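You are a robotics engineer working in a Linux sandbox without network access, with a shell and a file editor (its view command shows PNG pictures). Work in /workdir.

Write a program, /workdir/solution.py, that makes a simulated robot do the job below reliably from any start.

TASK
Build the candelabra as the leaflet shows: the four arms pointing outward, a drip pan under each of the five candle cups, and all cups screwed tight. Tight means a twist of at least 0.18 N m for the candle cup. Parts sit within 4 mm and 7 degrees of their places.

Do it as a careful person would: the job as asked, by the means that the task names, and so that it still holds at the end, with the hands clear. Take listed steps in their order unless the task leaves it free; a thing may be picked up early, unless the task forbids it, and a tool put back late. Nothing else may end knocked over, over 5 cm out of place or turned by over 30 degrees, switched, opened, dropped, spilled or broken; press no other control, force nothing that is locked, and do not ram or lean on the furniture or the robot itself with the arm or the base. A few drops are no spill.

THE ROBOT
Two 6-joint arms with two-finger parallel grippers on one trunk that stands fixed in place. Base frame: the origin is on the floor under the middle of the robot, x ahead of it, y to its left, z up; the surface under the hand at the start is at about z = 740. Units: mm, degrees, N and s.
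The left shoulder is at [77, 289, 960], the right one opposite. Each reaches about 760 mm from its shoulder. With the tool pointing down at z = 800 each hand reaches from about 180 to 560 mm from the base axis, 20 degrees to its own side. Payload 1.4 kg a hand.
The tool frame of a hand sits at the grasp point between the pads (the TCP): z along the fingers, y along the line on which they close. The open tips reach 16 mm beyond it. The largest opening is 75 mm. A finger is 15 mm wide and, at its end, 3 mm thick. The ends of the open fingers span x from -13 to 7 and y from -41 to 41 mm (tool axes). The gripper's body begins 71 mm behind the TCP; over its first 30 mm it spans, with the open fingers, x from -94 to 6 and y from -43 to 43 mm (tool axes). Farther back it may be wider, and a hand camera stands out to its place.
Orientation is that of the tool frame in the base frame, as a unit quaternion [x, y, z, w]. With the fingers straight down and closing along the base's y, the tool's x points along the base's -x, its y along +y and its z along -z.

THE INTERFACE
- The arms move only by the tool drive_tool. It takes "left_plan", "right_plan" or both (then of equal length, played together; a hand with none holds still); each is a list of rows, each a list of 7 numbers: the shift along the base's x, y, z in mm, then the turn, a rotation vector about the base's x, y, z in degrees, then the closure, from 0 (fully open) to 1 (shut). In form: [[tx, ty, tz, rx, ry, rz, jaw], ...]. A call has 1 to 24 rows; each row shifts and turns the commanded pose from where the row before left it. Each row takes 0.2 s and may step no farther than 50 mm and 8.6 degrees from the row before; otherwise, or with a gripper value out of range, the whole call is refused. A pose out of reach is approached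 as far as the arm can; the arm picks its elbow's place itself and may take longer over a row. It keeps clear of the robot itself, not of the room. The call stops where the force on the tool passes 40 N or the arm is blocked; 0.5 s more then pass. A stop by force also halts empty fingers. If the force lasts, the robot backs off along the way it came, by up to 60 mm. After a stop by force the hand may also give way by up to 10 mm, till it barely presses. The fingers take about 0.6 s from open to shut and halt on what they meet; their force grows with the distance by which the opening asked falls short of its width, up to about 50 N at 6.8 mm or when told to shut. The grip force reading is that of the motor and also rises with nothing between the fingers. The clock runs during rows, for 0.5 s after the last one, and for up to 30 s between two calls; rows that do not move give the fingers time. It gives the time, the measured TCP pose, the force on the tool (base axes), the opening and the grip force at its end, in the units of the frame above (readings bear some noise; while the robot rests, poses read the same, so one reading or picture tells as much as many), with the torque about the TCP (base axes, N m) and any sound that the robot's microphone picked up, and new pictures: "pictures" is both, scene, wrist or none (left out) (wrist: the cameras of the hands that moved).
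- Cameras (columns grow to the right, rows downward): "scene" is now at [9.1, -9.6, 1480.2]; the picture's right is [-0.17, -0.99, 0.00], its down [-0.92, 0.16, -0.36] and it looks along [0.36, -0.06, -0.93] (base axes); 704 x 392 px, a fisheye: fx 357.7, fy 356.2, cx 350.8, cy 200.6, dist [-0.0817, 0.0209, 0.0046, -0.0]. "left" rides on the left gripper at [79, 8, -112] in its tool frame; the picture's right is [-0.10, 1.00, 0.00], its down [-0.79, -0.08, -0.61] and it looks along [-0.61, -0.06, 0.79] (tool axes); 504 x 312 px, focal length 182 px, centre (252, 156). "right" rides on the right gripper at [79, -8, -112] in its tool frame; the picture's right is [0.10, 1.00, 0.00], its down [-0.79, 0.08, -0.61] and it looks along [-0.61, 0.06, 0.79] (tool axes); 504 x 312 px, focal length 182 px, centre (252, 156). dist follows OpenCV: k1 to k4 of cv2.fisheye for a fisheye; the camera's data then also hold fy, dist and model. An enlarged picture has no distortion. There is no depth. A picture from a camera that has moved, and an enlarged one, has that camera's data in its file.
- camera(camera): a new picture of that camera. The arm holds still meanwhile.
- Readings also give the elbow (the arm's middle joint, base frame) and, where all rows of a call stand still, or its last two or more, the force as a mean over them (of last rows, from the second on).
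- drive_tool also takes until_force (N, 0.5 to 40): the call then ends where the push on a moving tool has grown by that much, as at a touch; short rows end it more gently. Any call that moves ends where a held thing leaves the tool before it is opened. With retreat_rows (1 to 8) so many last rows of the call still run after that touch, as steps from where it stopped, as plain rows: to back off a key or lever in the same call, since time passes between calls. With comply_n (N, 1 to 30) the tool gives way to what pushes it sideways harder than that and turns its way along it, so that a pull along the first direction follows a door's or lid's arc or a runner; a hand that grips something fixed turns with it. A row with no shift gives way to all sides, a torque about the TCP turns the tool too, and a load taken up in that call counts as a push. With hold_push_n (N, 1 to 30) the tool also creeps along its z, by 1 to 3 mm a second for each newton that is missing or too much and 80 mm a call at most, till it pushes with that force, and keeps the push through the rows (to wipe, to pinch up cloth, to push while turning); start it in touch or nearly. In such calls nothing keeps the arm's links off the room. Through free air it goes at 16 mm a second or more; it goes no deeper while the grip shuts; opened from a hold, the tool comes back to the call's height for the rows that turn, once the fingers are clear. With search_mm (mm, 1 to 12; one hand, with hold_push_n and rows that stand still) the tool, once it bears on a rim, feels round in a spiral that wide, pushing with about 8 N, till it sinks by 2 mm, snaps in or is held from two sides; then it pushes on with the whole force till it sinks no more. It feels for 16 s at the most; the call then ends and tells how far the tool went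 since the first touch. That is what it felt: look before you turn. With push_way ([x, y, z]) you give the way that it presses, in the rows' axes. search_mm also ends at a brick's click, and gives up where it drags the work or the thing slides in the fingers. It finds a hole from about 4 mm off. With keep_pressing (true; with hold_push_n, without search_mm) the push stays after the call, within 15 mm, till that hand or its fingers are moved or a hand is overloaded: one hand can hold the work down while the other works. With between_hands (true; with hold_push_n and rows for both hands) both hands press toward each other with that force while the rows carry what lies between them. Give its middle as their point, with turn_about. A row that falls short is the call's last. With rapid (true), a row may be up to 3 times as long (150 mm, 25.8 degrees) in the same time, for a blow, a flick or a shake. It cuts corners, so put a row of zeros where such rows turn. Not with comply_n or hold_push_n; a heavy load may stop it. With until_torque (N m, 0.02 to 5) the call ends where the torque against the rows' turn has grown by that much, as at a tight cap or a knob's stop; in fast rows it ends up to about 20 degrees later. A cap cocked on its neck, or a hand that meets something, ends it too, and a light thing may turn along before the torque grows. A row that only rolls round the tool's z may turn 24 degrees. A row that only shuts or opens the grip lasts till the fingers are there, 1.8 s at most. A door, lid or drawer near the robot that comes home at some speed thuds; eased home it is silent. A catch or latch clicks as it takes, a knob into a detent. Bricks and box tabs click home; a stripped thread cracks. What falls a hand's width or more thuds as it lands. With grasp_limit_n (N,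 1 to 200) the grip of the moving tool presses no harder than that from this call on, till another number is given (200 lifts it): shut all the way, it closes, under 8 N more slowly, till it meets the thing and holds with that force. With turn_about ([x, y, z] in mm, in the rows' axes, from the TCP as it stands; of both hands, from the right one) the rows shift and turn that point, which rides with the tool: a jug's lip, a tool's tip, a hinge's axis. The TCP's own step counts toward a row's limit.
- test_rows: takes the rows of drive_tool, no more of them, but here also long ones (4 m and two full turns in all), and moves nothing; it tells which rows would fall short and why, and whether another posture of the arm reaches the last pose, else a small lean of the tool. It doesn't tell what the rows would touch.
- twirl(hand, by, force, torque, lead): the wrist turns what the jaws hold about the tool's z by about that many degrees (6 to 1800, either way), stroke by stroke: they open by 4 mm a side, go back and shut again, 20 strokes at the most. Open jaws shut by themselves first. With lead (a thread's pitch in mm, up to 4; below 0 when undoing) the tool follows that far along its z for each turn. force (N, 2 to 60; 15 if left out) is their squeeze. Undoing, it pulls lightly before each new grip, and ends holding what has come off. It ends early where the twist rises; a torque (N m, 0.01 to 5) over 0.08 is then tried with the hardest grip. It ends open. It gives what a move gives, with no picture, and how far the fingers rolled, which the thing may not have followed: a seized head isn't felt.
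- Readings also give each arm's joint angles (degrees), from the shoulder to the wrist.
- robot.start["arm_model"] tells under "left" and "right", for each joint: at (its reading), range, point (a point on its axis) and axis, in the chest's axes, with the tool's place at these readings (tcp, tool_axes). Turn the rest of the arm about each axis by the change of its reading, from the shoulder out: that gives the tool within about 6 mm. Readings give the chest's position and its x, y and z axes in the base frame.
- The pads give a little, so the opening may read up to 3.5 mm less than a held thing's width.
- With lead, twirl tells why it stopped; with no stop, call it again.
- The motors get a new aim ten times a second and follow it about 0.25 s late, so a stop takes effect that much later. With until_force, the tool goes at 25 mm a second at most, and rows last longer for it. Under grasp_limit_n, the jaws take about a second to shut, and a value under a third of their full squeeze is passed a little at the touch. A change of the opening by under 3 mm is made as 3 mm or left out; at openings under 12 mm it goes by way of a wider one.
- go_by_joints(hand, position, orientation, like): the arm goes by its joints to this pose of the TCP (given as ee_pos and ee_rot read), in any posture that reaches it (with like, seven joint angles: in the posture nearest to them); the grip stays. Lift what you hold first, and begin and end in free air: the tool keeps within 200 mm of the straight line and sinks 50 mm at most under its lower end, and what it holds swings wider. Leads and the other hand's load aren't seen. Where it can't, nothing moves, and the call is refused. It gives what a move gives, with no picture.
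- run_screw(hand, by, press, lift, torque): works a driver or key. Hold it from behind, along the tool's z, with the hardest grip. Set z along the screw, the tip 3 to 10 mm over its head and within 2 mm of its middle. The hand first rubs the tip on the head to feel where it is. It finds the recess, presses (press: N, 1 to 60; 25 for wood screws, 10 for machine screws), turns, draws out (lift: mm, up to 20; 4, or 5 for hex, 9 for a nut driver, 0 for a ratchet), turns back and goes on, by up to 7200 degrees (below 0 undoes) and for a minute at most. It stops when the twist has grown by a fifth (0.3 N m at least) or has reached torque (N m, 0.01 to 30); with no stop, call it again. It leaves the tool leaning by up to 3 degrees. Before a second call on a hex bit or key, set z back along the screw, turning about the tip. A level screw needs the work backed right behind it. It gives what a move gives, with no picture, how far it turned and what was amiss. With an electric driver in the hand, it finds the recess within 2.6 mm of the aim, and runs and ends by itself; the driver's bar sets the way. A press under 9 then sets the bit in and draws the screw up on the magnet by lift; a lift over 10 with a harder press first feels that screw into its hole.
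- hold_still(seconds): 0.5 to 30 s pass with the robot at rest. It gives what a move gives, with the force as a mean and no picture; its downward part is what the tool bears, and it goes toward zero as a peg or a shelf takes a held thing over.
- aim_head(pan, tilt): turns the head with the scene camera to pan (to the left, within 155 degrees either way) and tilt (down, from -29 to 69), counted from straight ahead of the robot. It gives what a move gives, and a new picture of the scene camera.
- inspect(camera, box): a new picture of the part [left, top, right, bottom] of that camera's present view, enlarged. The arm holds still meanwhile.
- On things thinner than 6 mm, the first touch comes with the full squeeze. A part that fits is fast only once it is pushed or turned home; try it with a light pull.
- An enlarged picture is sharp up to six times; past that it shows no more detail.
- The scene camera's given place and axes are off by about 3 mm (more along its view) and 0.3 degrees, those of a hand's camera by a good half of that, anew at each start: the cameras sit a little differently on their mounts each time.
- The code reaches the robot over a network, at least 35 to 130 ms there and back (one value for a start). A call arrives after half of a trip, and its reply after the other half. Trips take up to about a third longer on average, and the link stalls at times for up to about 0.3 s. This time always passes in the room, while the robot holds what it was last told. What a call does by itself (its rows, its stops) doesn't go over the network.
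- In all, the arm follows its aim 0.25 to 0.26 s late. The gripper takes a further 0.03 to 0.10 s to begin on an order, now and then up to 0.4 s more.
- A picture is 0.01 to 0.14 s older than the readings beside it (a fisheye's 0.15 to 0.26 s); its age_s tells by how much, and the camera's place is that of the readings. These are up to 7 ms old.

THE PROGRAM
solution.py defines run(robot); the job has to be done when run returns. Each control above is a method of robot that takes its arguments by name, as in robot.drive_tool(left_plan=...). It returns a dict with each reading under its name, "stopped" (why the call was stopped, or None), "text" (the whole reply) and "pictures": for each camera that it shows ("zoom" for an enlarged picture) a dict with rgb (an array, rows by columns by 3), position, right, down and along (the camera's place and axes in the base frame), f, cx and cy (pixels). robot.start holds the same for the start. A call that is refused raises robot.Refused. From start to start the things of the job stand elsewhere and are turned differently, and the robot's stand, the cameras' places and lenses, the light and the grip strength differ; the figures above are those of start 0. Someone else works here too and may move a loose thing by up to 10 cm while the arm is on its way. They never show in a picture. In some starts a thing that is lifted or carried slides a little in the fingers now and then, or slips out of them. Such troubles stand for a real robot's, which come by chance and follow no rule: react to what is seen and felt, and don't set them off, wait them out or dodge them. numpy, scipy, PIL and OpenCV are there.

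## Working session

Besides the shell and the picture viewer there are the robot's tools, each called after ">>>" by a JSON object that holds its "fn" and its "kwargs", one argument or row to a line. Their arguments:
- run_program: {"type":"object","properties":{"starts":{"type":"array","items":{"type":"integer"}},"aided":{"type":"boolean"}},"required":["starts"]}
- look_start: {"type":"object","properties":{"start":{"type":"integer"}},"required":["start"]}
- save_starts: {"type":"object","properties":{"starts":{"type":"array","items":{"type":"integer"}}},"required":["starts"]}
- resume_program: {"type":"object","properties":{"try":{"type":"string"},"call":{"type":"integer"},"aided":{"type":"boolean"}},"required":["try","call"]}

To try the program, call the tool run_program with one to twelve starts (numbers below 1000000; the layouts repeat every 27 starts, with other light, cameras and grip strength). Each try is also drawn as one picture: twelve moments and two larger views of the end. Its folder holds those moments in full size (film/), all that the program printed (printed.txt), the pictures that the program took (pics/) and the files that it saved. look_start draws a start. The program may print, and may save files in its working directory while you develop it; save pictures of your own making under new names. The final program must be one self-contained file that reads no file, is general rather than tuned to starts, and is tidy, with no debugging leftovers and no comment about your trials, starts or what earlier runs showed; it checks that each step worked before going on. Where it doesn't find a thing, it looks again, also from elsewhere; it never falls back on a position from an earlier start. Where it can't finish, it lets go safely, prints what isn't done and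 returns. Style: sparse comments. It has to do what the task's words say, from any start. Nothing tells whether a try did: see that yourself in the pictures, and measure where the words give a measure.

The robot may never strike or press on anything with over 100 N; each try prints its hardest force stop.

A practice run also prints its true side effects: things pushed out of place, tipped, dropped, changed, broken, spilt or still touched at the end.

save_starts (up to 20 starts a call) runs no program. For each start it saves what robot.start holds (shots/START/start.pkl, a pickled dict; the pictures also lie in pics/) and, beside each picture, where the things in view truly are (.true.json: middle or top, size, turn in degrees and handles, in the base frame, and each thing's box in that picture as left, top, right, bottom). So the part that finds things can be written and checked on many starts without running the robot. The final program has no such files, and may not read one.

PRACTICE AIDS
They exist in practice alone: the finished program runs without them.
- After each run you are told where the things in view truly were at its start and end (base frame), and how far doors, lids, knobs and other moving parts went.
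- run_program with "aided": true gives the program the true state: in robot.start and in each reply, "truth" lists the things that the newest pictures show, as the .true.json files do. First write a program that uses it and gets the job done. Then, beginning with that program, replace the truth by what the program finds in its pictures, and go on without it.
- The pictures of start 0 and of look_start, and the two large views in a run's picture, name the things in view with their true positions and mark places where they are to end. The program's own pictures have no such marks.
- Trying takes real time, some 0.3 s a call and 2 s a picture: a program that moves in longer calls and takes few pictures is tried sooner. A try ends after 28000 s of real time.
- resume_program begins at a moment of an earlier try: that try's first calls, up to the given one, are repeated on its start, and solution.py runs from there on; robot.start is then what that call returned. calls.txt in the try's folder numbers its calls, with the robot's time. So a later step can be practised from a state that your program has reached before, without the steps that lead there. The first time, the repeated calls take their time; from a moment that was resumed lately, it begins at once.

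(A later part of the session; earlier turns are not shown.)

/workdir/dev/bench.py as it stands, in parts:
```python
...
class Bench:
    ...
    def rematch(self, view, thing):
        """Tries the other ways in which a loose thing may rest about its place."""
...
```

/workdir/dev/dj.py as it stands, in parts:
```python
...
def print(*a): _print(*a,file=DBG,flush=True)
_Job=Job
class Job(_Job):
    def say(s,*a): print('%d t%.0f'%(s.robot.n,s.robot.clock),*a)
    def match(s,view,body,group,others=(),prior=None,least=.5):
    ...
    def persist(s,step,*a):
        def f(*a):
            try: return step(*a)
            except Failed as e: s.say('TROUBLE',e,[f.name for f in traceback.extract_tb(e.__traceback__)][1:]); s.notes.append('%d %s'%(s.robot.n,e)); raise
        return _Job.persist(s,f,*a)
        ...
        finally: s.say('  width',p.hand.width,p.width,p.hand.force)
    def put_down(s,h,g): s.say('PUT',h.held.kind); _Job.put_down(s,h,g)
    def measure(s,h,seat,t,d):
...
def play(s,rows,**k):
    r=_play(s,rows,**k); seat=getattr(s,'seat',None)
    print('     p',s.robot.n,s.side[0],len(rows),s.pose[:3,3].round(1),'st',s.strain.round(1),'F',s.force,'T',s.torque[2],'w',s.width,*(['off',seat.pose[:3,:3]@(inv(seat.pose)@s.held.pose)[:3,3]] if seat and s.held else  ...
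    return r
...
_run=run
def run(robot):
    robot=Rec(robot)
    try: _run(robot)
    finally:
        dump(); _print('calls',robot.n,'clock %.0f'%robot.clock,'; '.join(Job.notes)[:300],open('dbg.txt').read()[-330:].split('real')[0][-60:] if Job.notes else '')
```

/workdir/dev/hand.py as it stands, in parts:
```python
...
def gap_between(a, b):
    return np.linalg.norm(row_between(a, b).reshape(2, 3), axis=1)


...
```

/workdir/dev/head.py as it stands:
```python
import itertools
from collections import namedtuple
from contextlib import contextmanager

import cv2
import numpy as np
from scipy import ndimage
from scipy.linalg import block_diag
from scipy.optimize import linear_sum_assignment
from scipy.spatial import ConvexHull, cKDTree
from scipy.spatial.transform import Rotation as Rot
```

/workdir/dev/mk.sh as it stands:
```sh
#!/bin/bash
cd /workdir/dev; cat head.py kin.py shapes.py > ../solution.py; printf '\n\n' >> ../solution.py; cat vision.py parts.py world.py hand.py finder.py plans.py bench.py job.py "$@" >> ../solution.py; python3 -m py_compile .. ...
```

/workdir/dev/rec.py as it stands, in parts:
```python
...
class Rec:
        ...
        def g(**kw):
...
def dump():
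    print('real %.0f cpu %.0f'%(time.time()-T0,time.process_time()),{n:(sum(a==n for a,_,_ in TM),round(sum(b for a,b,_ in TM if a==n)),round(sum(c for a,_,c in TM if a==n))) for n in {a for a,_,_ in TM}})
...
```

```bash
cd /workdir/dev; python3 - <<'E'
def sub(fn,a,b):
    s=open(fn).read(); assert s.count(a)==1,(fn,a,s.count(a)); open(fn,'w').write(s.replace(a,b))
sub('dj.py','''            try: return step(*a)
            except Failed as e: s.say('TROUBLE',e,''','''            if len(s.notes)>9 or s.robot.n>1900 or time.time()-T0>6500: raise Cap()
            try: return step(*a)
            except (Failed,s.robot.Refused) as e: s.say('TROUBLE',str(e)[:200],''')
sub('dj.py',"s.notes.append('%d %s'%(s.robot.n,e))","s.notes.append('%d %s'%(s.robot.n,str(e)[:40]))")
sub('dj.py','_Job=Job\n','_Job=Job\nclass Cap(Exception): pass\n')
sub('dj.py','''    try: _run(robot)
    finally:
        dump(); _print('calls',robot.n,'clock %.0f'%robot.clock,'; '.join(Job.notes)[:300],open('dbg.txt').read()[-330:].split('real')[0][-60:] if Job.notes else '')''','''    try: _run(robot)
    except Cap: print('CAP'); _print('CAP')
    except Exception: print(traceback.format_exc()); _print('CRASH')
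    finally:
        dump(); _print('calls',robot.n,'clock %.0f'%robot.clock,len(Job.notes),'troubles')''')
sub('dj.py',"    def put_down(s,h,g):","""    def rematch(s,v,t):
        a=t.pose; _Job.rematch(s,v,t); s.say('  rematch',t.kind,gap_between(a,t.pose))
    def travel(s,h,g,*a):
        print('     travel',h.side,g[:3,3].round()); _Job.travel(s,h,g,*a)
    def put_down(s,h,g):""")
sub('dj.py',"'w',s.width,","'w',s.width,'el %.0f'%s.q[2],")
E
./mk.sh rec.py dj.py
```

```text
(no output)
```

>>> {"fn": "run_program", "kwargs": {
  "starts": [0,1,2,3,5,7,8,9,10,11,15,19],
  "aided": true
}}

```text
start 0: the program ran to its end; ended at 1089 s after 1148 calls; force stops 0; side effects: none; picture: runs/019_start0/film.png
truly, at the start (base frame, mm): candelabra foot middle [499.0, 8.0, 830.0], turned -80.0 degrees; chased stem middle [501.0, 292.0, 762.0], turned 85.0 degrees; blue bead middle [353.0, 26.0, 749.0], turned 118.0 degrees; arm hub middle [615.0, 312.0, 753.0], turned 19.0 degrees; flanged neck middle [321.0, 112.0, 758.0], turned -18.0 degrees; scrolled arm middle [510.0, 131.0, 766.0], turned 48.0 degrees; drip pan middle [410.0, -184.0, 746.0], turned -93.0 degrees; scrolled arm middle [292.0, 217.0, 766.0], turned -91.0 degrees; drip pan middle [333.0, -146.0, 746.0], turned -94.0 degrees; scrolled arm middle [369.0, 349.0, 766.0], turned 91.0 degrees; drip pan middle [349.0, -363.0, 746.0], turned -25.0 degrees; scrolled arm middle [432.0, 279.0, 766.0], turned 2.0 degrees; drip pan middle [538.0, -139.0, 746.0], turned -68.0 degrees; drip pan middle [442.0, -301.0, 746.0], turned 140.0 degrees; candle cup middle [583.0, -273.0, 756.0], turned 173.0 degrees; candle cup middle [600.0, 16.0, 756.0], turned 60.0 degrees
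truly, at the end (base frame, mm): candelabra foot middle [370.0, -20.0, 830.0], turned -84.0 degrees; chased stem middle [370.0, -20.0, 796.0], turned 42.0 degrees; blue bead middle [370.0, -20.0, 828.0], turned 118.0 degrees; arm hub middle [370.0, -20.0, 850.0], turned -51.0 degrees; flanged neck middle [370.0, -20.0, 889.0], turned -38.0 degrees; scrolled arm middle [401.0, -57.0, 865.0], turned -51.0 degrees; drip pan middle [312.0, -69.0, 886.0], turned -73.0 degrees; scrolled arm middle [334.0, -51.0, 865.0], turned -140.0 degrees; drip pan middle [430.0, 29.0, 886.0], turned -69.0 degrees; scrolled arm middle [340.0, 17.0, 865.0], turned 129.0 degrees; drip pan middle [419.0, -80.0, 885.0], turned 15.0 degrees; scrolled arm middle [407.0, 10.0, 865.0], turned 39.0 degrees; drip pan middle [323.0, 39.0, 886.0], turned -47.0 degrees; drip pan middle [370.0, -21.0, 913.0], turned 180.0 degrees; candle cup middle [370.0, -20.0, 928.0], turned 71.0 degrees; candle cup middle [600.0, 16.0, 756.0], turned 60.0 degrees
CAP
calls 1148 clock 1088 10 troubles

start 1: the program ran to its end; ended at 313 s after 221 calls; force stops 0; side effects: none; picture: runs/019_start1/film.png
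truly, at the start (base frame, mm): candelabra foot middle [505.0, 25.0, 830.0], turned 0.0 degrees; chased stem middle [538.0, 130.0, 762.0], turned -108.0 degrees; blue bead middle [552.0, 376.0, 749.0], turned 165.0 degrees; arm hub middle [521.0, 294.0, 753.0], turned 102.0 degrees; flanged neck middle [354.0, 375.0, 758.0], turned -109.0 degrees; scrolled arm middle [490.0, 148.0, 766.0], turned 89.0 degrees; drip pan middle [481.0, -149.0, 746.0], turned 165.0 degrees; scrolled arm middle [442.0, 294.0, 766.0], turned -34.0 degrees; drip pan middle [299.0, -115.0, 746.0], turned -30.0 degrees; scrolled arm middle [623.0, 329.0, 766.0], turned -46.0 degrees; drip pan middle [359.0, -222.0, 746.0], turned 16.0 degrees; scrolled arm middle [249.0, 269.0, 766.0], turned 97.0 degrees; drip pan middle [389.0, -51.0, 746.0], turned -154.0 degrees; drip pan middle [296.0, 31.0, 746.0], turned -96.0 degrees; candle cup middle [292.0, -307.0, 756.0], turned 89.0 degrees; candle cup middle [516.0, -310.0, 756.0], turned -90.0 degrees
truly, at the end (base frame, mm): candelabra foot middle [385.0, 18.0, 830.0], turned 2.0 degrees; chased stem middle [494.0, 21.0, 754.0], turned -80.0 degrees; blue bead middle [552.0, 376.0, 749.0], turned 165.0 degrees; arm hub middle [521.0, 294.0, 753.0], turned 102.0 degrees; flanged neck middle [354.0, 375.0, 758.0], turned -109.0 degrees; scrolled arm middle [312.0, 493.0, 747.0], turned 132.0 degrees; drip pan middle [481.0, -149.0, 746.0], turned 165.0 degrees; scrolled arm middle [442.0, 294.0, 766.0], turned -34.0 degrees; drip pan middle [299.0, -115.0, 746.0], turned -30.0 degrees; scrolled arm middle [623.0, 329.0, 766.0], turned -46.0 degrees; drip pan middle [359.0, -222.0, 746.0], turned 16.0 degrees; scrolled arm middle [249.0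, 269.0, 766.0], turned 97.0 degrees; drip pan middle [412.0, -343.0, 746.0], turned 156.0 degrees; drip pan middle [453.0, 449.0, 746.0], turned -26.0 degrees; candle cup middle [292.0, -307.0, 756.0], turned 89.0 degrees; candle cup middle [516.0, -310.0, 756.0], turned -90.0 degrees
calls 221 clock 313 9 troubles

start 2: the program ran to its end; ended at 1447 s after 1100 calls; force stops 0; side effects: none; picture: runs/019_start2/film.png
truly, at the start (base frame, mm): candelabra foot middle [477.0, 168.0, 830.0], turned -102.0 degrees; chased stem middle [273.0, 504.0, 762.0], turned 178.0 degrees; blue bead middle [435.0, 481.0, 749.0], turned -46.0 degrees; arm hub middle [596.0, 473.0, 753.0], turned -68.0 degrees; flanged neck middle [531.0, 339.0, 758.0], turned 140.0 degrees; scrolled arm middle [329.0, 600.0, 766.0], turned -152.0 degrees; drip pan middle [228.0, 250.0, 746.0], turned 56.0 degrees; scrolled arm middle [277.0, 450.0, 766.0], turned 173.0 degrees; drip pan middle [476.0, -275.0, 746.0], turned 57.0 degrees; scrolled arm middle [372.0, 195.0, 766.0], turned -99.0 degrees; drip pan middle [264.0, 13.0, 746.0], turned -169.0 degrees; scrolled arm middle [306.0, 101.0, 766.0], turned 165.0 degrees; drip pan middle [512.0, -185.0, 746.0], turned -129.0 degrees; drip pan middle [386.0, 1.0, 746.0], turned -103.0 degrees; candle cup middle [495.0, -23.0, 756.0], turned -50.0 degrees; candle cup middle [348.0, 274.0, 756.0], turned -9.0 degrees
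truly, at the end (base frame, mm): candelabra foot middle [363.0, -2.0, 830.0], turned -101.0 degrees; chased stem middle [363.0, -2.0, 796.0], turned 148.0 degrees; blue bead middle [363.0, -2.0, 828.0], turned -117.0 degrees; arm hub middle [364.0, -2.0, 850.0], turned -130.0 degrees; flanged neck middle [363.0, -1.0, 889.0], turned 100.0 degrees; scrolled arm middle [397.0, 33.0, 865.0], turned 45.0 degrees; drip pan middle [417.0, 54.0, 885.0], turned 0.0 degrees; scrolled arm middle [327.0, 29.0, 865.0], turned 140.0 degrees; drip pan middle [305.0, 48.0, 885.0], turned 107.0 degrees; scrolled arm middle [331.0, -37.0, 865.0], turned -133.0 degrees; drip pan middle [421.0, -53.0, 886.0], turned 168.0 degrees; scrolled arm middle [399.0, -33.0, 865.0], turned -42.0 degrees; drip pan middle [364.0, -2.0, 913.0], turned -99.0 degrees; drip pan middle [312.0, -59.0, 885.0], turned -108.0 degrees; candle cup middle [417.0, 54.0, 900.0], turned -7.0 degrees; candle cup middle [363.0, -2.0, 928.0], turned -170.0 degrees
calls 1100 clock 1447 1 troubles

start 3: the program ran to its end; ended at 1164 s after 1002 calls; force stops 0; side effects: none; picture: runs/019_start3/film.png
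truly, at the start (base frame, mm): candelabra foot middle [481.0, 72.0, 830.0], turned -94.0 degrees; chased stem middle [473.0, 435.0, 762.0], turned 102.0 degrees; blue bead middle [393.0, 366.0, 749.0], turned 43.0 degrees; arm hub middle [659.0, 371.0, 753.0], turned -22.0 degrees; flanged neck middle [525.0, 194.0, 758.0], turned -108.0 degrees; scrolled arm middle [524.0, 283.0, 766.0], turned -165.0 degrees; drip pan middle [351.0, 5.0, 746.0], turned -121.0 degrees; scrolled arm middle [331.0, 262.0, 772.0], turned 90.0 degrees; drip pan middle [280.0, -178.0, 746.0], turned -4.0 degrees; scrolled arm middle [298.0, 135.0, 766.0], turned 167.0 degrees; drip pan middle [367.0, -113.0, 746.0], turned 178.0 degrees; scrolled arm middle [438.0, 233.0, 766.0], turned -92.0 degrees; drip pan middle [460.0, -34.0, 746.0], turned -170.0 degrees; drip pan middle [381.0, -209.0, 746.0], turned 94.0 degrees; candle cup middle [258.0, -247.0, 756.0], turned 80.0 degrees; candle cup middle [525.0, -149.0, 756.0], turned -65.0 degrees
truly, at the end (base frame, mm): candelabra foot middle [364.0, -4.0, 830.0], turned -97.0 degrees; chased stem middle [364.0, -4.0, 796.0], turned 31.0 degrees; blue bead middle [364.0, -3.0, 828.0], turned -19.0 degrees; arm hub middle [364.0, -4.0, 850.0], turned -56.0 degrees; flanged neck middle [365.0, -4.0, 889.0], turned -166.0 degrees; scrolled arm middle [338.0, 36.0, 865.0], turned 123.0 degrees; drip pan middle [403.0, -71.0, 885.0], turned -140.0 degrees; scrolled arm middle [389.0, -45.0, 865.0], turned -61.0 degrees; drip pan middle [428.0, 38.0, 886.0], turned 19.0 degrees; scrolled arm middle [404.0, 22.0, 865.0], turned 34.0 degrees; drip pan middle [365.0, -4.0, 913.0], turned -179.0 degrees; scrolled arm middle [324.0, -29.0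, 865.0], turned -149.0 degrees; drip pan middle [323.0, 61.0, 886.0], turned -156.0 degrees; drip pan middle [299.0, -44.0, 886.0], turned 118.0 degrees; candle cup middle [258.0, -247.0, 756.0], turned 80.0 degrees; candle cup middle [299.0, -44.0, 901.0], turned -75.0 degrees
calls 1002 clock 1164 8 troubles

start 5: the program ran to its end; ended at 725 s after 581 calls; force stops 0; side effects: none; picture: runs/019_start5/film.png
truly, at the start (base frame, mm): candelabra foot middle [427.0, 188.0, 830.0], turned -106.0 degrees; chased stem middle [435.0, 650.0, 762.0], turned -94.0 degrees; blue bead middle [485.0, 409.0, 749.0], turned 54.0 degrees; arm hub middle [536.0, 548.0, 753.0], turned 145.0 degrees; flanged neck middle [310.0, 626.0, 758.0], turned -110.0 degrees; scrolled arm middle [256.0, 146.0, 766.0], turned -143.0 degrees; drip pan middle [471.0, 308.0, 746.0], turned 63.0 degrees; scrolled arm middle [286.0, 312.0, 766.0], turned 141.0 degrees; drip pan middle [468.0, -122.0, 746.0], turned 17.0 degrees; scrolled arm middle [381.0, 557.0, 766.0], turned 129.0 degrees; drip pan middle [224.0, -105.0, 746.0], turned 174.0 degrees; scrolled arm middle [361.0, 322.0, 766.0], turned 62.0 degrees; drip pan middle [379.0, -204.0, 746.0], turned 134.0 degrees; drip pan middle [448.0, -45.0, 746.0], turned -7.0 degrees; candle cup middle [413.0, 42.0, 756.0], turned 171.0 degrees; candle cup middle [314.0, -115.0, 756.0], turned 16.0 degrees
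truly, at the end (base frame, mm): candelabra foot middle [376.0, 44.0, 830.0], turned -105.0 degrees; chased stem middle [377.0, 44.0, 796.0], turned -175.0 degrees; blue bead middle [376.0, 44.0, 828.0], turned 4.0 degrees; arm hub middle [376.0, 44.0, 850.0], turned 49.0 degrees; flanged neck middle [310.0, 626.0, 758.0], turned -110.0 degrees; scrolled arm middle [413.0, 13.0, 865.0], turned -41.0 degrees; drip pan middle [456.0, 396.0, 746.0], turned 82.0 degrees; scrolled arm middle [340.0, 76.0, 865.0], turned 139.0 degrees; drip pan middle [468.0, -122.0, 746.0], turned 17.0 degrees; scrolled arm middle [481.0, 201.0, 747.0], turned 128.0 degrees; drip pan middle [224.0, -105.0, 746.0], turned 174.0 degrees; scrolled arm middle [408.0, 81.0, 864.0], turned 49.0 degrees; drip pan middle [379.0, -204.0, 746.0], turned 134.0 degrees; drip pan middle [393.0, -123.0, 746.0], turned -7.0 degrees; candle cup middle [352.0, -302.0, 756.0], turned 111.0 degrees; candle cup middle [314.0, -115.0, 756.0], turned 16.0 degrees
calls 581 clock 725 9 troubles

start 7: the program ran to its end; ended at 380 s after 320 calls; force stops 0; side effects: cb arm1 on the floor; cb rack was pushed out of place; picture: runs/019_start7/film.png
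truly, at the start (base frame, mm): candelabra foot middle [645.0, -52.0, 830.0], turned 81.0 degrees; chased stem middle [509.0, -71.0, 762.0], turned -92.0 degrees; blue bead middle [653.0, 293.0, 749.0], turned -14.0 degrees; arm hub middle [626.0, 199.0, 753.0], turned 11.0 degrees; flanged neck middle [583.0, 281.0, 758.0], turned -154.0 degrees; scrolled arm middle [670.0, 65.0, 766.0], turned 24.0 degrees; drip pan middle [670.0, -188.0, 746.0], turned -134.0 degrees; scrolled arm middle [465.0, 251.0, 766.0], turned 15.0 degrees; drip pan middle [500.0, -340.0, 746.0], turned -102.0 degrees; scrolled arm middle [484.0, -211.0, 766.0], turned -37.0 degrees; drip pan middle [439.0, -64.0, 746.0], turned 71.0 degrees; scrolled arm middle [462.0, -144.0, 766.0], turned 7.0 degrees; drip pan middle [404.0, -283.0, 746.0], turned -4.0 degrees; drip pan middle [568.0, -551.0, 746.0], turned 35.0 degrees; candle cup middle [590.0, -396.0, 756.0], turned 134.0 degrees; candle cup middle [579.0, -224.0, 756.0], turned 11.0 degrees
truly, at the end (base frame, mm): candelabra foot middle [506.0, 351.0, 830.0], turned -93.0 degrees; chased stem middle [506.0, 350.0, 796.0], turned -45.0 degrees; blue bead middle [653.0, 293.0, 749.0], turned -14.0 degrees; arm hub middle [628.0, 204.0, 753.0], turned 5.0 degrees; flanged neck middle [575.0, 120.0, 758.0], turned -175.0 degrees; scrolled arm middle [670.0, 65.0, 766.0], turned 24.0 degrees; drip pan middle [670.0, -188.0, 746.0], turned -134.0 degrees; scrolled arm middle [403.0, 363.0, 7.0], turned -161.0 degrees; drip pan middle [500.0, -340.0, 746.0], turned -102.0 degrees; scrolled arm middle [484.0, -211.0, 766.0], turned -37.0 degrees; drip pan middle [578.0, -105.0, 746.0], turned 70.0 degrees; scrolled arm middle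 [462.0, -144.0, 766.0], turned 7.0 degrees; drip pan middle [404.0, -283.0, 746.0], turned -4.0 degrees; drip pan middle [568.0, -551.0, 746.0], turned 35.0 degrees; candle cup middle [590.0, -396.0, 756.0], turned 134.0 degrees; candle cup middle [579.0, -224.0, 756.0], turned 11.0 degrees
calls 320 clock 380 7 troubles

start 8: the program ran to its end; ended at 1363 s after 1068 calls; force stops 0; side effects: none; picture: runs/019_start8/film.png
truly, at the start (base frame, mm): candelabra foot middle [541.0, 99.0, 830.0], turned 3.0 degrees; chased stem middle [646.0, -81.0, 762.0], turned -162.0 degrees; blue bead middle [402.0, 6.0, 749.0], turned 118.0 degrees; arm hub middle [472.0, 461.0, 753.0], turned 81.0 degrees; flanged neck middle [644.0, 334.0, 758.0], turned -121.0 degrees; scrolled arm middle [639.0, 168.0, 766.0], turned 77.0 degrees; drip pan middle [386.0, -80.0, 746.0], turned -89.0 degrees; scrolled arm middle [524.0, -5.0, 766.0], turned 30.0 degrees; drip pan middle [361.0, -253.0, 746.0], turned -14.0 degrees; scrolled arm middle [343.0, 271.0, 766.0], turned -115.0 degrees; drip pan middle [457.0, -158.0, 746.0], turned -75.0 degrees; scrolled arm middle [555.0, 357.0, 766.0], turned 22.0 degrees; drip pan middle [389.0, 106.0, 746.0], turned 179.0 degrees; drip pan middle [593.0, -277.0, 746.0], turned 40.0 degrees; candle cup middle [523.0, -245.0, 756.0], turned -116.0 degrees; candle cup middle [456.0, -264.0, 756.0], turned 116.0 degrees
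truly, at the end (base frame, mm): candelabra foot middle [397.0, 28.0, 830.0], turned 5.0 degrees; chased stem middle [397.0, 27.0, 796.0], turned -140.0 degrees; blue bead middle [397.0, 27.0, 828.0], turned 127.0 degrees; arm hub middle [397.0, 28.0, 850.0], turned 48.0 degrees; flanged neck middle [398.0, 28.0, 889.0], turned -163.0 degrees; scrolled arm middle [432.0, -5.0, 865.0], turned -44.0 degrees; drip pan middle [452.0, 82.0, 885.0], turned -76.0 degrees; scrolled arm middle [431.0, 61.0, 865.0], turned 43.0 degrees; drip pan middle [398.0, 28.0, 913.0], turned 23.0 degrees; scrolled arm middle [362.0, 60.0, 865.0], turned 136.0 degrees; drip pan middle [345.0, -30.0, 886.0], turned -47.0 degrees; scrolled arm middle [365.0, -8.0, 865.0], turned -132.0 degrees; drip pan middle [341.0, 81.0, 886.0], turned 166.0 degrees; drip pan middle [452.0, -26.0, 885.0], turned 75.0 degrees; candle cup middle [345.0, -30.0, 901.0], turned -102.0 degrees; candle cup middle [341.0, 81.0, 901.0], turned 140.0 degrees
calls 1068 clock 1363 0 troubles

start 9: the program ran to its end; ended at 1279 s after 1061 calls; force stops 0; side effects: none; picture: runs/019_start9/film.png
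truly, at the start (base frame, mm): candelabra foot middle [489.0, 32.0, 830.0], turned 0.0 degrees; chased stem middle [315.0, 191.0, 762.0], turned 34.0 degrees; blue bead middle [580.0, 184.0, 749.0], turned 8.0 degrees; arm hub middle [672.0, 452.0, 753.0], turned -170.0 degrees; flanged neck middle [582.0, 370.0, 758.0], turned 60.0 degrees; scrolled arm middle [500.0, 432.0, 766.0], turned 138.0 degrees; drip pan middle [593.0, 72.0, 746.0], turned 167.0 degrees; scrolled arm middle [491.0, 521.0, 766.0], turned 132.0 degrees; drip pan middle [470.0, -249.0, 746.0], turned -13.0 degrees; scrolled arm middle [323.0, 234.0, 747.0], turned 169.0 degrees; drip pan middle [325.0, 61.0, 746.0], turned 13.0 degrees; scrolled arm middle [438.0, 347.0, 773.0], turned -36.0 degrees; drip pan middle [453.0, 182.0, 746.0], turned 149.0 degrees; drip pan middle [570.0, -149.0, 746.0], turned 129.0 degrees; candle cup middle [328.0, -129.0, 756.0], turned -79.0 degrees; candle cup middle [389.0, 170.0, 756.0], turned -6.0 degrees
truly, at the end (base frame, mm): candelabra foot middle [368.0, 27.0, 830.0], turned -2.0 degrees; chased stem middle [369.0, 27.0, 796.0], turned 4.0 degrees; blue bead middle [369.0, 28.0, 828.0], turned -26.0 degrees; arm hub middle [369.0, 27.0, 850.0], turned 128.0 degrees; flanged neck middle [369.0, 27.0, 889.0], turned 13.0 degrees; scrolled arm middle [341.0, 66.0, 865.0], turned 125.0 degrees; drip pan middle [431.0, 72.0, 886.0], turned 131.0 degrees; scrolled arm middle [407.0, 56.0, 865.0], turned 36.0 degrees; drip pan middle [414.0, -36.0, 885.0], turned 11.0 degrees; scrolled arm middle [331.0, -2.0, 865.0], turned -144.0 degrees; drip pan middle [368.0, 26.0, 913.0], turned 1.0 degrees; scrolled arm middle [397.0, -12.0, 865.0], turned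 -55.0 degrees; drip pan middle [324.0, 90.0, 885.0], turned 124.0 degrees; drip pan middle [307.0, -18.0, 886.0], turned 157.0 degrees; candle cup middle [368.0, 27.0, 928.0], turned 146.0 degrees; candle cup middle [431.0, 73.0, 901.0], turned -63.0 degrees
calls 1061 clock 1279 10 troubles

start 10: the program ran to its end; ended at 1575 s after 1300 calls; force stops 0; side effects: cb pan1 is still touched; cb cup3 is still touched; picture: runs/019_start10/film.png
truly, at the start (base frame, mm): candelabra foot middle [546.0, -128.0, 830.0], turned 133.0 degrees; chased stem middle [633.0, 166.0, 762.0], turned 134.0 degrees; blue bead middle [367.0, 339.0, 749.0], turned 135.0 degrees; arm hub middle [737.0, 297.0, 753.0], turned -34.0 degrees; flanged neck middle [535.0, 0.0, 758.0], turned 77.0 degrees; scrolled arm middle [563.0, 175.0, 766.0], turned -102.0 degrees; drip pan middle [450.0, 45.0, 746.0], turned 91.0 degrees; scrolled arm middle [411.0, 110.0, 766.0], turned -11.0 degrees; drip pan middle [439.0, -397.0, 746.0], turned -67.0 degrees; scrolled arm middle [356.0, 250.0, 766.0], turned -92.0 degrees; drip pan middle [512.0, -259.0, 746.0], turned -57.0 degrees; scrolled arm middle [608.0, 386.0, 766.0], turned 141.0 degrees; drip pan middle [386.0, -153.0, 746.0], turned -172.0 degrees; candle cup middle [371.0, 32.0, 756.0], turned 154.0 degrees; candle cup middle [626.0, 52.0, 756.0], turned -95.0 degrees; candle cup middle [399.0, -65.0, 756.0], turned -21.0 degrees
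truly, at the end (base frame, mm): candelabra foot middle [259.0, 76.0, 812.0], turned 129.0 degrees; blue bead middle [260.0, 76.0, 810.0], turned 107.0 degrees; arm hub middle [251.0, 76.0, 830.0], turned -53.0 degrees; flanged neck middle [234.0, 76.0, 865.0], turned 89.0 degrees; scrolled arm middle [271.0, 38.0, 857.0], turned -56.0 degrees; drip pan middle [222.0, 77.0, 887.0], turned 71.0 degrees; scrolled arm middle [276.0, 108.0, 860.0], turned 46.0 degrees; drip pan middle [183.0, 27.0, 837.0], turned -18.0 degrees; scrolled arm middle [212.0, 45.0, 828.0], turned -137.0 degrees; drip pan middle [276.0, 15.0, 883.0], turned -33.0 degrees; scrolled arm middle [215.0, 111.0, 829.0], turned 131.0 degrees; drip pan middle [285.0, 128.0, 887.0], turned -109.0 degrees; drip pan middle [187.0, 132.0, 839.0], turned 89.0 degrees; candle cup middle [384.0, 371.0, 753.0], turned -150.0 degrees; candle cup middle [626.0, 52.0, 756.0], turned -95.0 degrees; candle cup middle [215.0, 76.0, 900.0], turned -169.0 degrees
CAP
calls 1300 clock 1574 10 troubles

start 11: the program ran to its end; ended at 1564 s after 1241 calls; force stops 0; side effects: none; picture: runs/019_start11/film.png
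truly, at the start (base frame, mm): candelabra foot middle [504.0, -164.0, 830.0], turned 2.0 degrees; chased stem middle [648.0, -85.0, 762.0], turned 1.0 degrees; blue bead middle [392.0, 200.0, 749.0], turned -174.0 degrees; arm hub middle [736.0, 178.0, 753.0], turned 54.0 degrees; flanged neck middle [547.0, 289.0, 758.0], turned 112.0 degrees; scrolled arm middle [364.0, -173.0, 766.0], turned -126.0 degrees; drip pan middle [602.0, -340.0, 746.0], turned 3.0 degrees; scrolled arm middle [591.0, -14.0, 766.0], turned 137.0 degrees; drip pan middle [438.0, -348.0, 746.0], turned 5.0 degrees; scrolled arm middle [480.0, 177.0, 766.0], turned -94.0 degrees; drip pan middle [590.0, -491.0, 746.0], turned -97.0 degrees; scrolled arm middle [493.0, -46.0, 766.0], turned -150.0 degrees; drip pan middle [414.0, -471.0, 746.0], turned -7.0 degrees; drip pan middle [489.0, -420.0, 746.0], turned 19.0 degrees; candle cup middle [343.0, -328.0, 756.0], turned -125.0 degrees; candle cup middle [573.0, -278.0, 756.0], turned 64.0 degrees
truly, at the end (base frame, mm): candelabra foot middle [375.0, -72.0, 830.0], turned 0.0 degrees; chased stem middle [375.0, -72.0, 796.0], turned 20.0 degrees; blue bead middle [375.0, -72.0, 828.0], turned -173.0 degrees; arm hub middle [375.0, -72.0, 850.0], turned 33.0 degrees; flanged neck middle [376.0, -72.0, 889.0], turned 73.0 degrees; scrolled arm middle [351.0, -31.0, 865.0], turned 119.0 degrees; drip pan middle [442.0, -33.0, 885.0], turned 33.0 degrees; scrolled arm middle [416.0, -47.0, 865.0], turned 30.0 degrees; drip pan middle [336.0, -5.0, 885.0], turned 47.0 degrees; scrolled arm middle [402.0, -112.0, 865.0], turned -56.0 degrees; drip pan middle [418.0, -135.0, 886.0], turned -53.0 degrees; scrolled arm middle [334.0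, -96.0, 865.0], turned -150.0 degrees; drip pan middle [376.0, -72.0, 913.0], turned 44.0 degrees; drip pan middle [310.0, -110.0, 885.0], turned 62.0 degrees; candle cup middle [418.0, -135.0, 904.0], turned -20.0 degrees; candle cup middle [375.0, -72.0, 928.0], turned -22.0 degrees
CAP
calls 1241 clock 1563 10 troubles

start 15: the program ran to its end; ended at 1461 s after 1133 calls; force stops 0; side effects: none; picture: runs/019_start15/film.png
truly, at the start (base frame, mm): candelabra foot middle [510.0, 75.0, 830.0], turned 93.0 degrees; chased stem middle [567.0, -52.0, 762.0], turned -5.0 degrees; blue bead middle [730.0, 275.0, 749.0], turned 146.0 degrees; arm hub middle [588.0, 243.0, 753.0], turned 141.0 degrees; flanged neck middle [452.0, 303.0, 758.0], turned 81.0 degrees; scrolled arm middle [372.0, 316.0, 766.0], turned -142.0 degrees; drip pan middle [381.0, 108.0, 746.0], turned -34.0 degrees; scrolled arm middle [650.0, 50.0, 766.0], turned 63.0 degrees; drip pan middle [678.0, -272.0, 746.0], turned -2.0 degrees; scrolled arm middle [438.0, 409.0, 766.0], turned 123.0 degrees; drip pan middle [382.0, -132.0, 746.0], turned -2.0 degrees; scrolled arm middle [511.0, 212.0, 772.0], turned 90.0 degrees; drip pan middle [478.0, -149.0, 746.0], turned 60.0 degrees; drip pan middle [628.0, -145.0, 746.0], turned -146.0 degrees; candle cup middle [664.0, -375.0, 756.0], turned 116.0 degrees; candle cup middle [565.0, -391.0, 756.0], turned -88.0 degrees
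truly, at the end (base frame, mm): candelabra foot middle [378.0, 12.0, 830.0], turned 89.0 degrees; chased stem middle [378.0, 12.0, 796.0], turned -19.0 degrees; blue bead middle [378.0, 12.0, 828.0], turned 98.0 degrees; arm hub middle [379.0, 11.0, 850.0], turned 119.0 degrees; flanged neck middle [379.0, 12.0, 889.0], turned 22.0 degrees; scrolled arm middle [336.0, -10.0, 865.0], turned -154.0 degrees; drip pan middle [379.0, 12.0, 913.0], turned -56.0 degrees; scrolled arm middle [421.0, 33.0, 865.0], turned 26.0 degrees; drip pan middle [345.0, 81.0, 885.0], turned 24.0 degrees; scrolled arm middle [357.0, 54.0, 865.0], turned 116.0 degrees; drip pan middle [413.0, -58.0, 885.0], turned -24.0 degrees; scrolled arm middle [400.0, -31.0, 865.0], turned -64.0 degrees; drip pan middle [310.0, -23.0, 886.0], turned 79.0 degrees; drip pan middle [448.0, 46.0, 885.0], turned -132.0 degrees; candle cup middle [447.0, 46.0, 900.0], turned 139.0 degrees; candle cup middle [413.0, -58.0, 900.0], turned -71.0 degrees
calls 1133 clock 1461 1 troubles

start 19: the program ran to its end; ended at 1359 s after 1097 calls; force stops 0; side effects: none; picture: runs/019_start19/film.png
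truly, at the start (base frame, mm): candelabra foot middle [592.0, -10.0, 830.0], turned -92.0 degrees; chased stem middle [518.0, -194.0, 762.0], turned -134.0 degrees; blue bead middle [652.0, 365.0, 749.0], turned 2.0 degrees; arm hub middle [398.0, 65.0, 753.0], turned -61.0 degrees; flanged neck middle [481.0, 306.0, 758.0], turned 32.0 degrees; scrolled arm middle [530.0, 123.0, 766.0], turned -8.0 degrees; drip pan middle [473.0, 41.0, 746.0], turned -93.0 degrees; scrolled arm middle [437.0, -155.0, 766.0], turned 7.0 degrees; drip pan middle [436.0, -270.0, 746.0], turned 152.0 degrees; scrolled arm middle [696.0, 289.0, 766.0], turned 154.0 degrees; drip pan middle [400.0, -384.0, 746.0], turned 96.0 degrees; scrolled arm middle [562.0, 421.0, 766.0], turned 20.0 degrees; drip pan middle [589.0, -138.0, 746.0], turned -49.0 degrees; drip pan middle [712.0, -300.0, 746.0], turned 133.0 degrees; candle cup middle [545.0, -283.0, 756.0], turned 16.0 degrees; candle cup middle [627.0, -210.0, 756.0], turned 38.0 degrees
truly, at the end (base frame, mm): candelabra foot middle [384.0, -5.0, 830.0], turned -94.0 degrees; chased stem middle [384.0, -4.0, 796.0], turned -117.0 degrees; blue bead middle [384.0, -5.0, 828.0], turned -51.0 degrees; arm hub middle [384.0, -6.0, 850.0], turned -44.0 degrees; flanged neck middle [384.0, -5.0, 889.0], turned -12.0 degrees; scrolled arm middle [417.0, -40.0, 865.0], turned -47.0 degrees; drip pan middle [331.0, 51.0, 885.0], turned -118.0 degrees; scrolled arm middle [417.0, 29.0, 865.0], turned 45.0 degrees; drip pan middle [329.0, -60.0, 886.0], turned -175.0 degrees; scrolled arm middle [351.0, 29.0, 865.0], turned 133.0 degrees; drip pan middle [384.0, -5.0, 913.0], turned 152.0 degrees; scrolled arm middle [350.0, -39.0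, 865.0], turned -136.0 degrees; drip pan middle [438.0, 49.0, 885.0], turned -22.0 degrees; drip pan middle [437.0, -61.0, 885.0], turned 145.0 degrees; candle cup middle [437.0, -62.0, 900.0], turned 35.0 degrees; candle cup middle [438.0, 49.0, 900.0], turned 47.0 degrees
calls 1097 clock 1359 0 troubles
```

```bash
cd /workdir/dev; mkdir -p old19; cp head.py kin.py shapes.py vision.py parts.py world.py hand.py finder.py plans.py bench.py job.py dj.py rec.py old19/; for n in 0 1 2 3 5 7 8 9 10 11 15 19; do echo "== $n"; grep -hE "TROUBLE|STOP|HEARD|Not done|not parked|^real|CAP" ../runs/019_start$n/dbg.txt | cut -c1-170; done
```

```text
== 0
101 t122 TROUBLE the stem was not in its place ['fill_one', 'pick', 'take', 'take', 'sight_loose']
657 t703 TROUBLE the pan was not on its seat ['fill_one', 'leave']
777 t797 TROUBLE the pan would not go on ['fill_one', 'insert', 'insert']
933 t955 TROUBLE no pan was found ['fill_one', 'choose', 'find']
967 t976 TROUBLE no pan was found ['fill_one', 'choose', 'find']
1001 t996 TROUBLE no pan was found ['fill_one', 'choose', 'find']
1035 t1017 TROUBLE no pan was found ['fill_one', 'choose', 'find']
1069 t1038 TROUBLE no pan was found ['fill_one', 'choose', 'find']
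1103 t1059 TROUBLE no pan was found ['fill_one', 'choose', 'find']
1137 t1080 TROUBLE no pan was found ['fill_one', 'choose', 'find']
CAP
real 1894 cpu 96 {'hold_still': (1, 2, 2), 'drive_tool': (583, 1221, 1054), 'aim_head': (18, 46, 32), 'inspect': (546, 527, 0)}
== 1
   STOP 36 drive_tool stopped in row 7 (right hand): the held thing left the tool; the commanded pose is now the measured one
36 t34 TROUBLE the pan slipped ['bring_foot', 'clear_away', 'pick', 'check_hold']
   STOP 110 drive_tool stopped in row 5 (left hand): the held thing left the tool; the commanded pose is now the measured one
   HEARD 110 thud
110 t139 TROUBLE a move was stopped ['fill_one', 'insert', 'insert', 'travel', 'travel']
163 t229 TROUBLE the stem could not be taken ['fill_one', 'choose', 'make_room']
174 t244 TROUBLE the stem could not be taken ['fill_one', 'choose', 'make_room']
183 t255 TROUBLE the stem could not be taken ['fill_one', 'choose', 'make_room']
192 t265 TROUBLE the stem could not be taken ['fill_one', 'choose', 'make_room']
201 t276 TROUBLE the stem could not be taken ['fill_one', 'choose', 'make_room']
210 t286 TROUBLE the stem could not be taken ['fill_one', 'choose', 'make_room']
219 t297 TROUBLE the stem could not be taken ['fill_one', 'choose', 'make_room']
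Not done: the stem could not be taken. Not mounted: 1 stem, 1 bead, 1 hub, 4 arm, 1 neck, 5 pan, 5 cup.
real 497 cpu 97 {'drive_tool': (96, 184, 255), 'inspect': (116, 163, 0), 'aim_head': (9, 44, 58)}
== 2
76 t91 TROUBLE the cup was not in its place ['bring_foot', 'clear_away', 'pick', 'take', 'take', 'sight_loose']
real 2273 cpu 89 {'drive_tool': (710, 1820, 1445), 'inspect': (388, 351, 0), 'aim_head': (2, 5, 2)}
== 3
935 t1129 TROUBLE a cup was not tight ['screw']
946 t1139 TROUBLE no hand could turn a cup ['screw', 'stroke', 'stroke']
955 t1142 TROUBLE no hand could turn a cup ['screw', 'stroke', 'stroke']
964 t1144 TROUBLE no hand could turn a cup ['screw', 'stroke', 'stroke']
973 t1147 TROUBLE no hand could turn a cup ['screw', 'stroke', 'stroke']
982 t1150 TROUBLE no hand could turn a cup ['screw', 'stroke', 'stroke']
991 t1153 TROUBLE no hand could turn a cup ['screw', 'stroke', 'stroke']
1000 t1156 TROUBLE no hand could turn a cup ['screw', 'stroke', 'stroke']
Not done: no hand could turn a cup. Not mounted: 2 cup.
real 1846 cpu 76 {'inspect': (391, 377, 0), 'hold_still': (2, 4, 4), 'drive_tool': (601, 1361, 1140), 'aim_head': (8, 23, 20)}
== 5
352 t385 TROUBLE the arm would not go on ['fill_one', 'insert', 'insert']
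363 t397 TROUBLE in recover the arm did not stay where it was put ['recover', 'empty', 'put_down', 'put_down', 'stand']
514 t571 TROUBLE the arm could not be taken ['fill_one', 'choose', 'make_room']
525 t593 TROUBLE the arm could not be taken ['fill_one', 'choose', 'make_room']
534 t609 TROUBLE the arm could not be taken ['fill_one', 'choose', 'make_room']
543 t626 TROUBLE the arm could not be taken ['fill_one', 'choose', 'make_room']
552 t643 TROUBLE the arm could not be taken ['fill_one', 'choose', 'make_room']
561 t659 TROUBLE the arm could not be taken ['fill_one', 'choose', 'make_room']
570 t679 TROUBLE the arm could not be taken ['fill_one', 'choose', 'make_room']
579 t699 TROUBLE the arm could not be taken ['fill_one', 'choose', 'make_room']
Not done: the arm could not be taken. Not mounted: 1 arm, 1 neck, 5 pan, 5 cup.
real 1105 cpu 169 {'aim_head': (9, 91, 110), 'drive_tool': (330, 579, 615), 'inspect': (242, 260, 0)}
== 7
195 t198 TROUBLE the stem would not go on ['fill_one', 'insert', 'insert']
   HEARD 196 thud
   STOP 201 drive_tool stopped in row 2 (left hand): the force on the tool changed by as much as was asked; the commanded pose now lies on the row's line, as far along as
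209 t215 TROUBLE in recover the stem did not stay where it was put ['recover', 'empty', 'put_down', 'put_down', 'stand']
270 t318 TROUBLE the stem could not be taken ['fill_one', 'choose', 'make_room']
282 t333 TROUBLE the stem could not be taken ['fill_one', 'choose', 'make_room']
291 t342 TROUBLE the stem could not be taken ['fill_one', 'choose', 'make_room']
300 t350 TROUBLE the stem could not be taken ['fill_one', 'choose', 'make_room']
309 t358 TROUBLE the stem could not be taken ['fill_one', 'choose', 'make_room']
318 t366 TROUBLE the stem could not be taken ['fill_one', 'choose', 'make_room']
Not done: the stem could not be taken. Not mounted: 1 stem, 1 bead, 1 hub, 4 arm, 1 neck, 5 pan, 5 cup.
real 535 cpu 57 {'aim_head': (7, 29, 37), 'inspect': (134, 161, 0), 'drive_tool': (179, 276, 343)}
== 8
   STOP 232 drive_tool stopped in row 3 (left hand): the force on the tool changed by as much as was asked; the commanded pose now lies on the row's line, as far along as
real 2104 cpu 65 {'hold_still': (5, 10, 10), 'inspect': (371, 319, 0), 'drive_tool': (691, 1701, 1352), 'aim_head': (1, 3, 1)}
== 9
   STOP 160 drive_tool stopped in row 7 (left hand): the held thing left the tool; the commanded pose is now the measured one
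160 t184 TROUBLE a move was stopped ['fill_one', 'insert', 'insert', 'travel', 'travel']
   STOP 297 drive_tool stopped in row 6 (left hand): the held thing left the tool; the commanded pose is now the measured one
297 t330 TROUBLE the arm slipped ['fill_one', 'pick', 'check_hold']
993 t1218 TROUBLE the cup was not on its seat ['fill_one', 'leave']
1005 t1230 TROUBLE the cup could not be taken ['fill_one', 'choose', 'make_room']
1014 t1236 TROUBLE the cup could not be taken ['fill_one', 'choose', 'make_room']
1023 t1243 TROUBLE the cup could not be taken ['fill_one', 'choose', 'make_room']
1032 t1249 TROUBLE the cup could not be taken ['fill_one', 'choose', 'make_room']
1041 t1255 TROUBLE the cup could not be taken ['fill_one', 'choose', 'make_room']
1050 t1262 TROUBLE the cup could not be taken ['fill_one', 'choose', 'make_room']
1059 t1268 TROUBLE the cup could not be taken ['fill_one', 'choose', 'make_room']
Not done: the cup could not be taken. Not mounted: 1 cup.
real 2094 cpu 112 {'inspect': (426, 411, 0), 'drive_tool': (620, 1514, 1225), 'aim_head': (10, 41, 43), 'hold_still': (5, 9, 11)}
== 10
   STOP 230 drive_tool stopped in row 9 (left hand): the force on the tool changed by as much as was asked; the commanded pose now lies on the row's line, as far along as
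   STOP 262 drive_tool stopped in row 12 (left hand): the held thing left the tool; the commanded pose is now the measured one
   HEARD 262 thud, thud
262 t293 TROUBLE a move was stopped ['fill_one', 'insert', 'insert', 'travel', 'travel']
   STOP 773 drive_tool stopped in row 5 (right hand): the held thing left the tool; the commanded pose is now the measured one
773 t915 TROUBLE the pan slipped ['fill_one', 'pick', 'check_hold']
914 t1113 TROUBLE a cup was not tight ['screw']
972 t1181 TROUBLE a cup was not tight ['screw']
1044 t1291 TROUBLE the foot was not in its place ['fill_one', 'insert', 'insert']
   STOP 1073 drive_tool stopped in row 7 (left hand): the held thing left the tool; the commanded pose is now the measured one
1073 t1334 TROUBLE the cup slipped ['fill_one', 'pick', 'check_hold']
1186 t1424 TROUBLE the cup would not go on ['fill_one', 'insert', 'insert']
1222 t1474 TROUBLE the foot was not in its place ['fill_one', 'insert', 'insert']
1257 t1522 TROUBLE the foot was not in its place ['fill_one', 'insert', 'insert']
1288 t1565 TROUBLE the cup slipped ['fill_one', 'pick', 'check_hold']
   STOP 1289 drive_tool stopped in row 1 (left hand): the held thing left the tool; the commanded pose is now the measured one
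1289 t1566 TROUBLE in recover a move was stopped ['recover', 'empty', 'put_down', 'put_down', 'travel', 'travel']
CAP
real 2783 cpu 118 {'aim_head': (11, 34, 13), 'inspect': (490, 503, 0), 'drive_tool': (792, 2107, 1546), 'hold_still': (7, 13, 15)}
== 11
   STOP 126 drive_tool stopped in row 9 (left hand): the held thing left the tool; the commanded pose is now the measured one
   HEARD 126 thud
126 t166 TROUBLE a move was stopped ['fill_one', 'insert', 'insert', 'travel', 'travel']
365 t384 TROUBLE the arm would not go on ['fill_one', 'insert', 'insert']
   STOP 604 drive_tool stopped in row 5 (right hand): the held thing left the tool; the commanded pose is now the measured one
604 t671 TROUBLE a move was stopped ['fill_one', 'insert', 'insert', 'travel', 'travel']
1050 t1253 TROUBLE the cup was not on its seat ['fill_one', 'leave']
1154 t1418 TROUBLE the cup was not in its place ['fill_one', 'choose', 'relay', 'pick', 'take', 'take', 'sight_loose']
1168 t1442 TROUBLE the cup was not in its place ['fill_one', 'choose', 'relay', 'pick', 'take', 'take', 'sight_loose']
1184 t1471 TROUBLE the cup was not in its place ['fill_one', 'choose', 'relay', 'pick', 'take', 'take', 'sight_loose']
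1199 t1497 TROUBLE the cup was not in its place ['fill_one', 'choose', 'relay', 'pick', 'take', 'take', 'sight_loose']
1215 t1526 TROUBLE the cup was not in its place ['fill_one', 'choose', 'relay', 'pick', 'take', 'take', 'sight_loose']
1230 t1553 TROUBLE the cup was not in its place ['fill_one', 'choose', 'relay', 'pick', 'take', 'take', 'sight_loose']
CAP
real 2534 cpu 121 {'inspect': (492, 508, 0), 'aim_head': (11, 26, 12), 'drive_tool': (719, 1829, 1511), 'hold_still': (19, 43, 40)}
== 15
32 t31 TROUBLE the cup was not in its place ['bring_foot', 'clear_away', 'pick', 'take', 'take', 'sight_loose']
real 2361 cpu 67 {'inspect': (396, 371, 0), 'hold_still': (6, 12, 14), 'drive_tool': (729, 1900, 1444), 'aim_head': (2, 5, 3)}
== 19
real 2133 cpu 64 {'drive_tool': (718, 1728, 1358), 'inspect': (378, 328, 0), 'aim_head': (1, 4, 1)}
```

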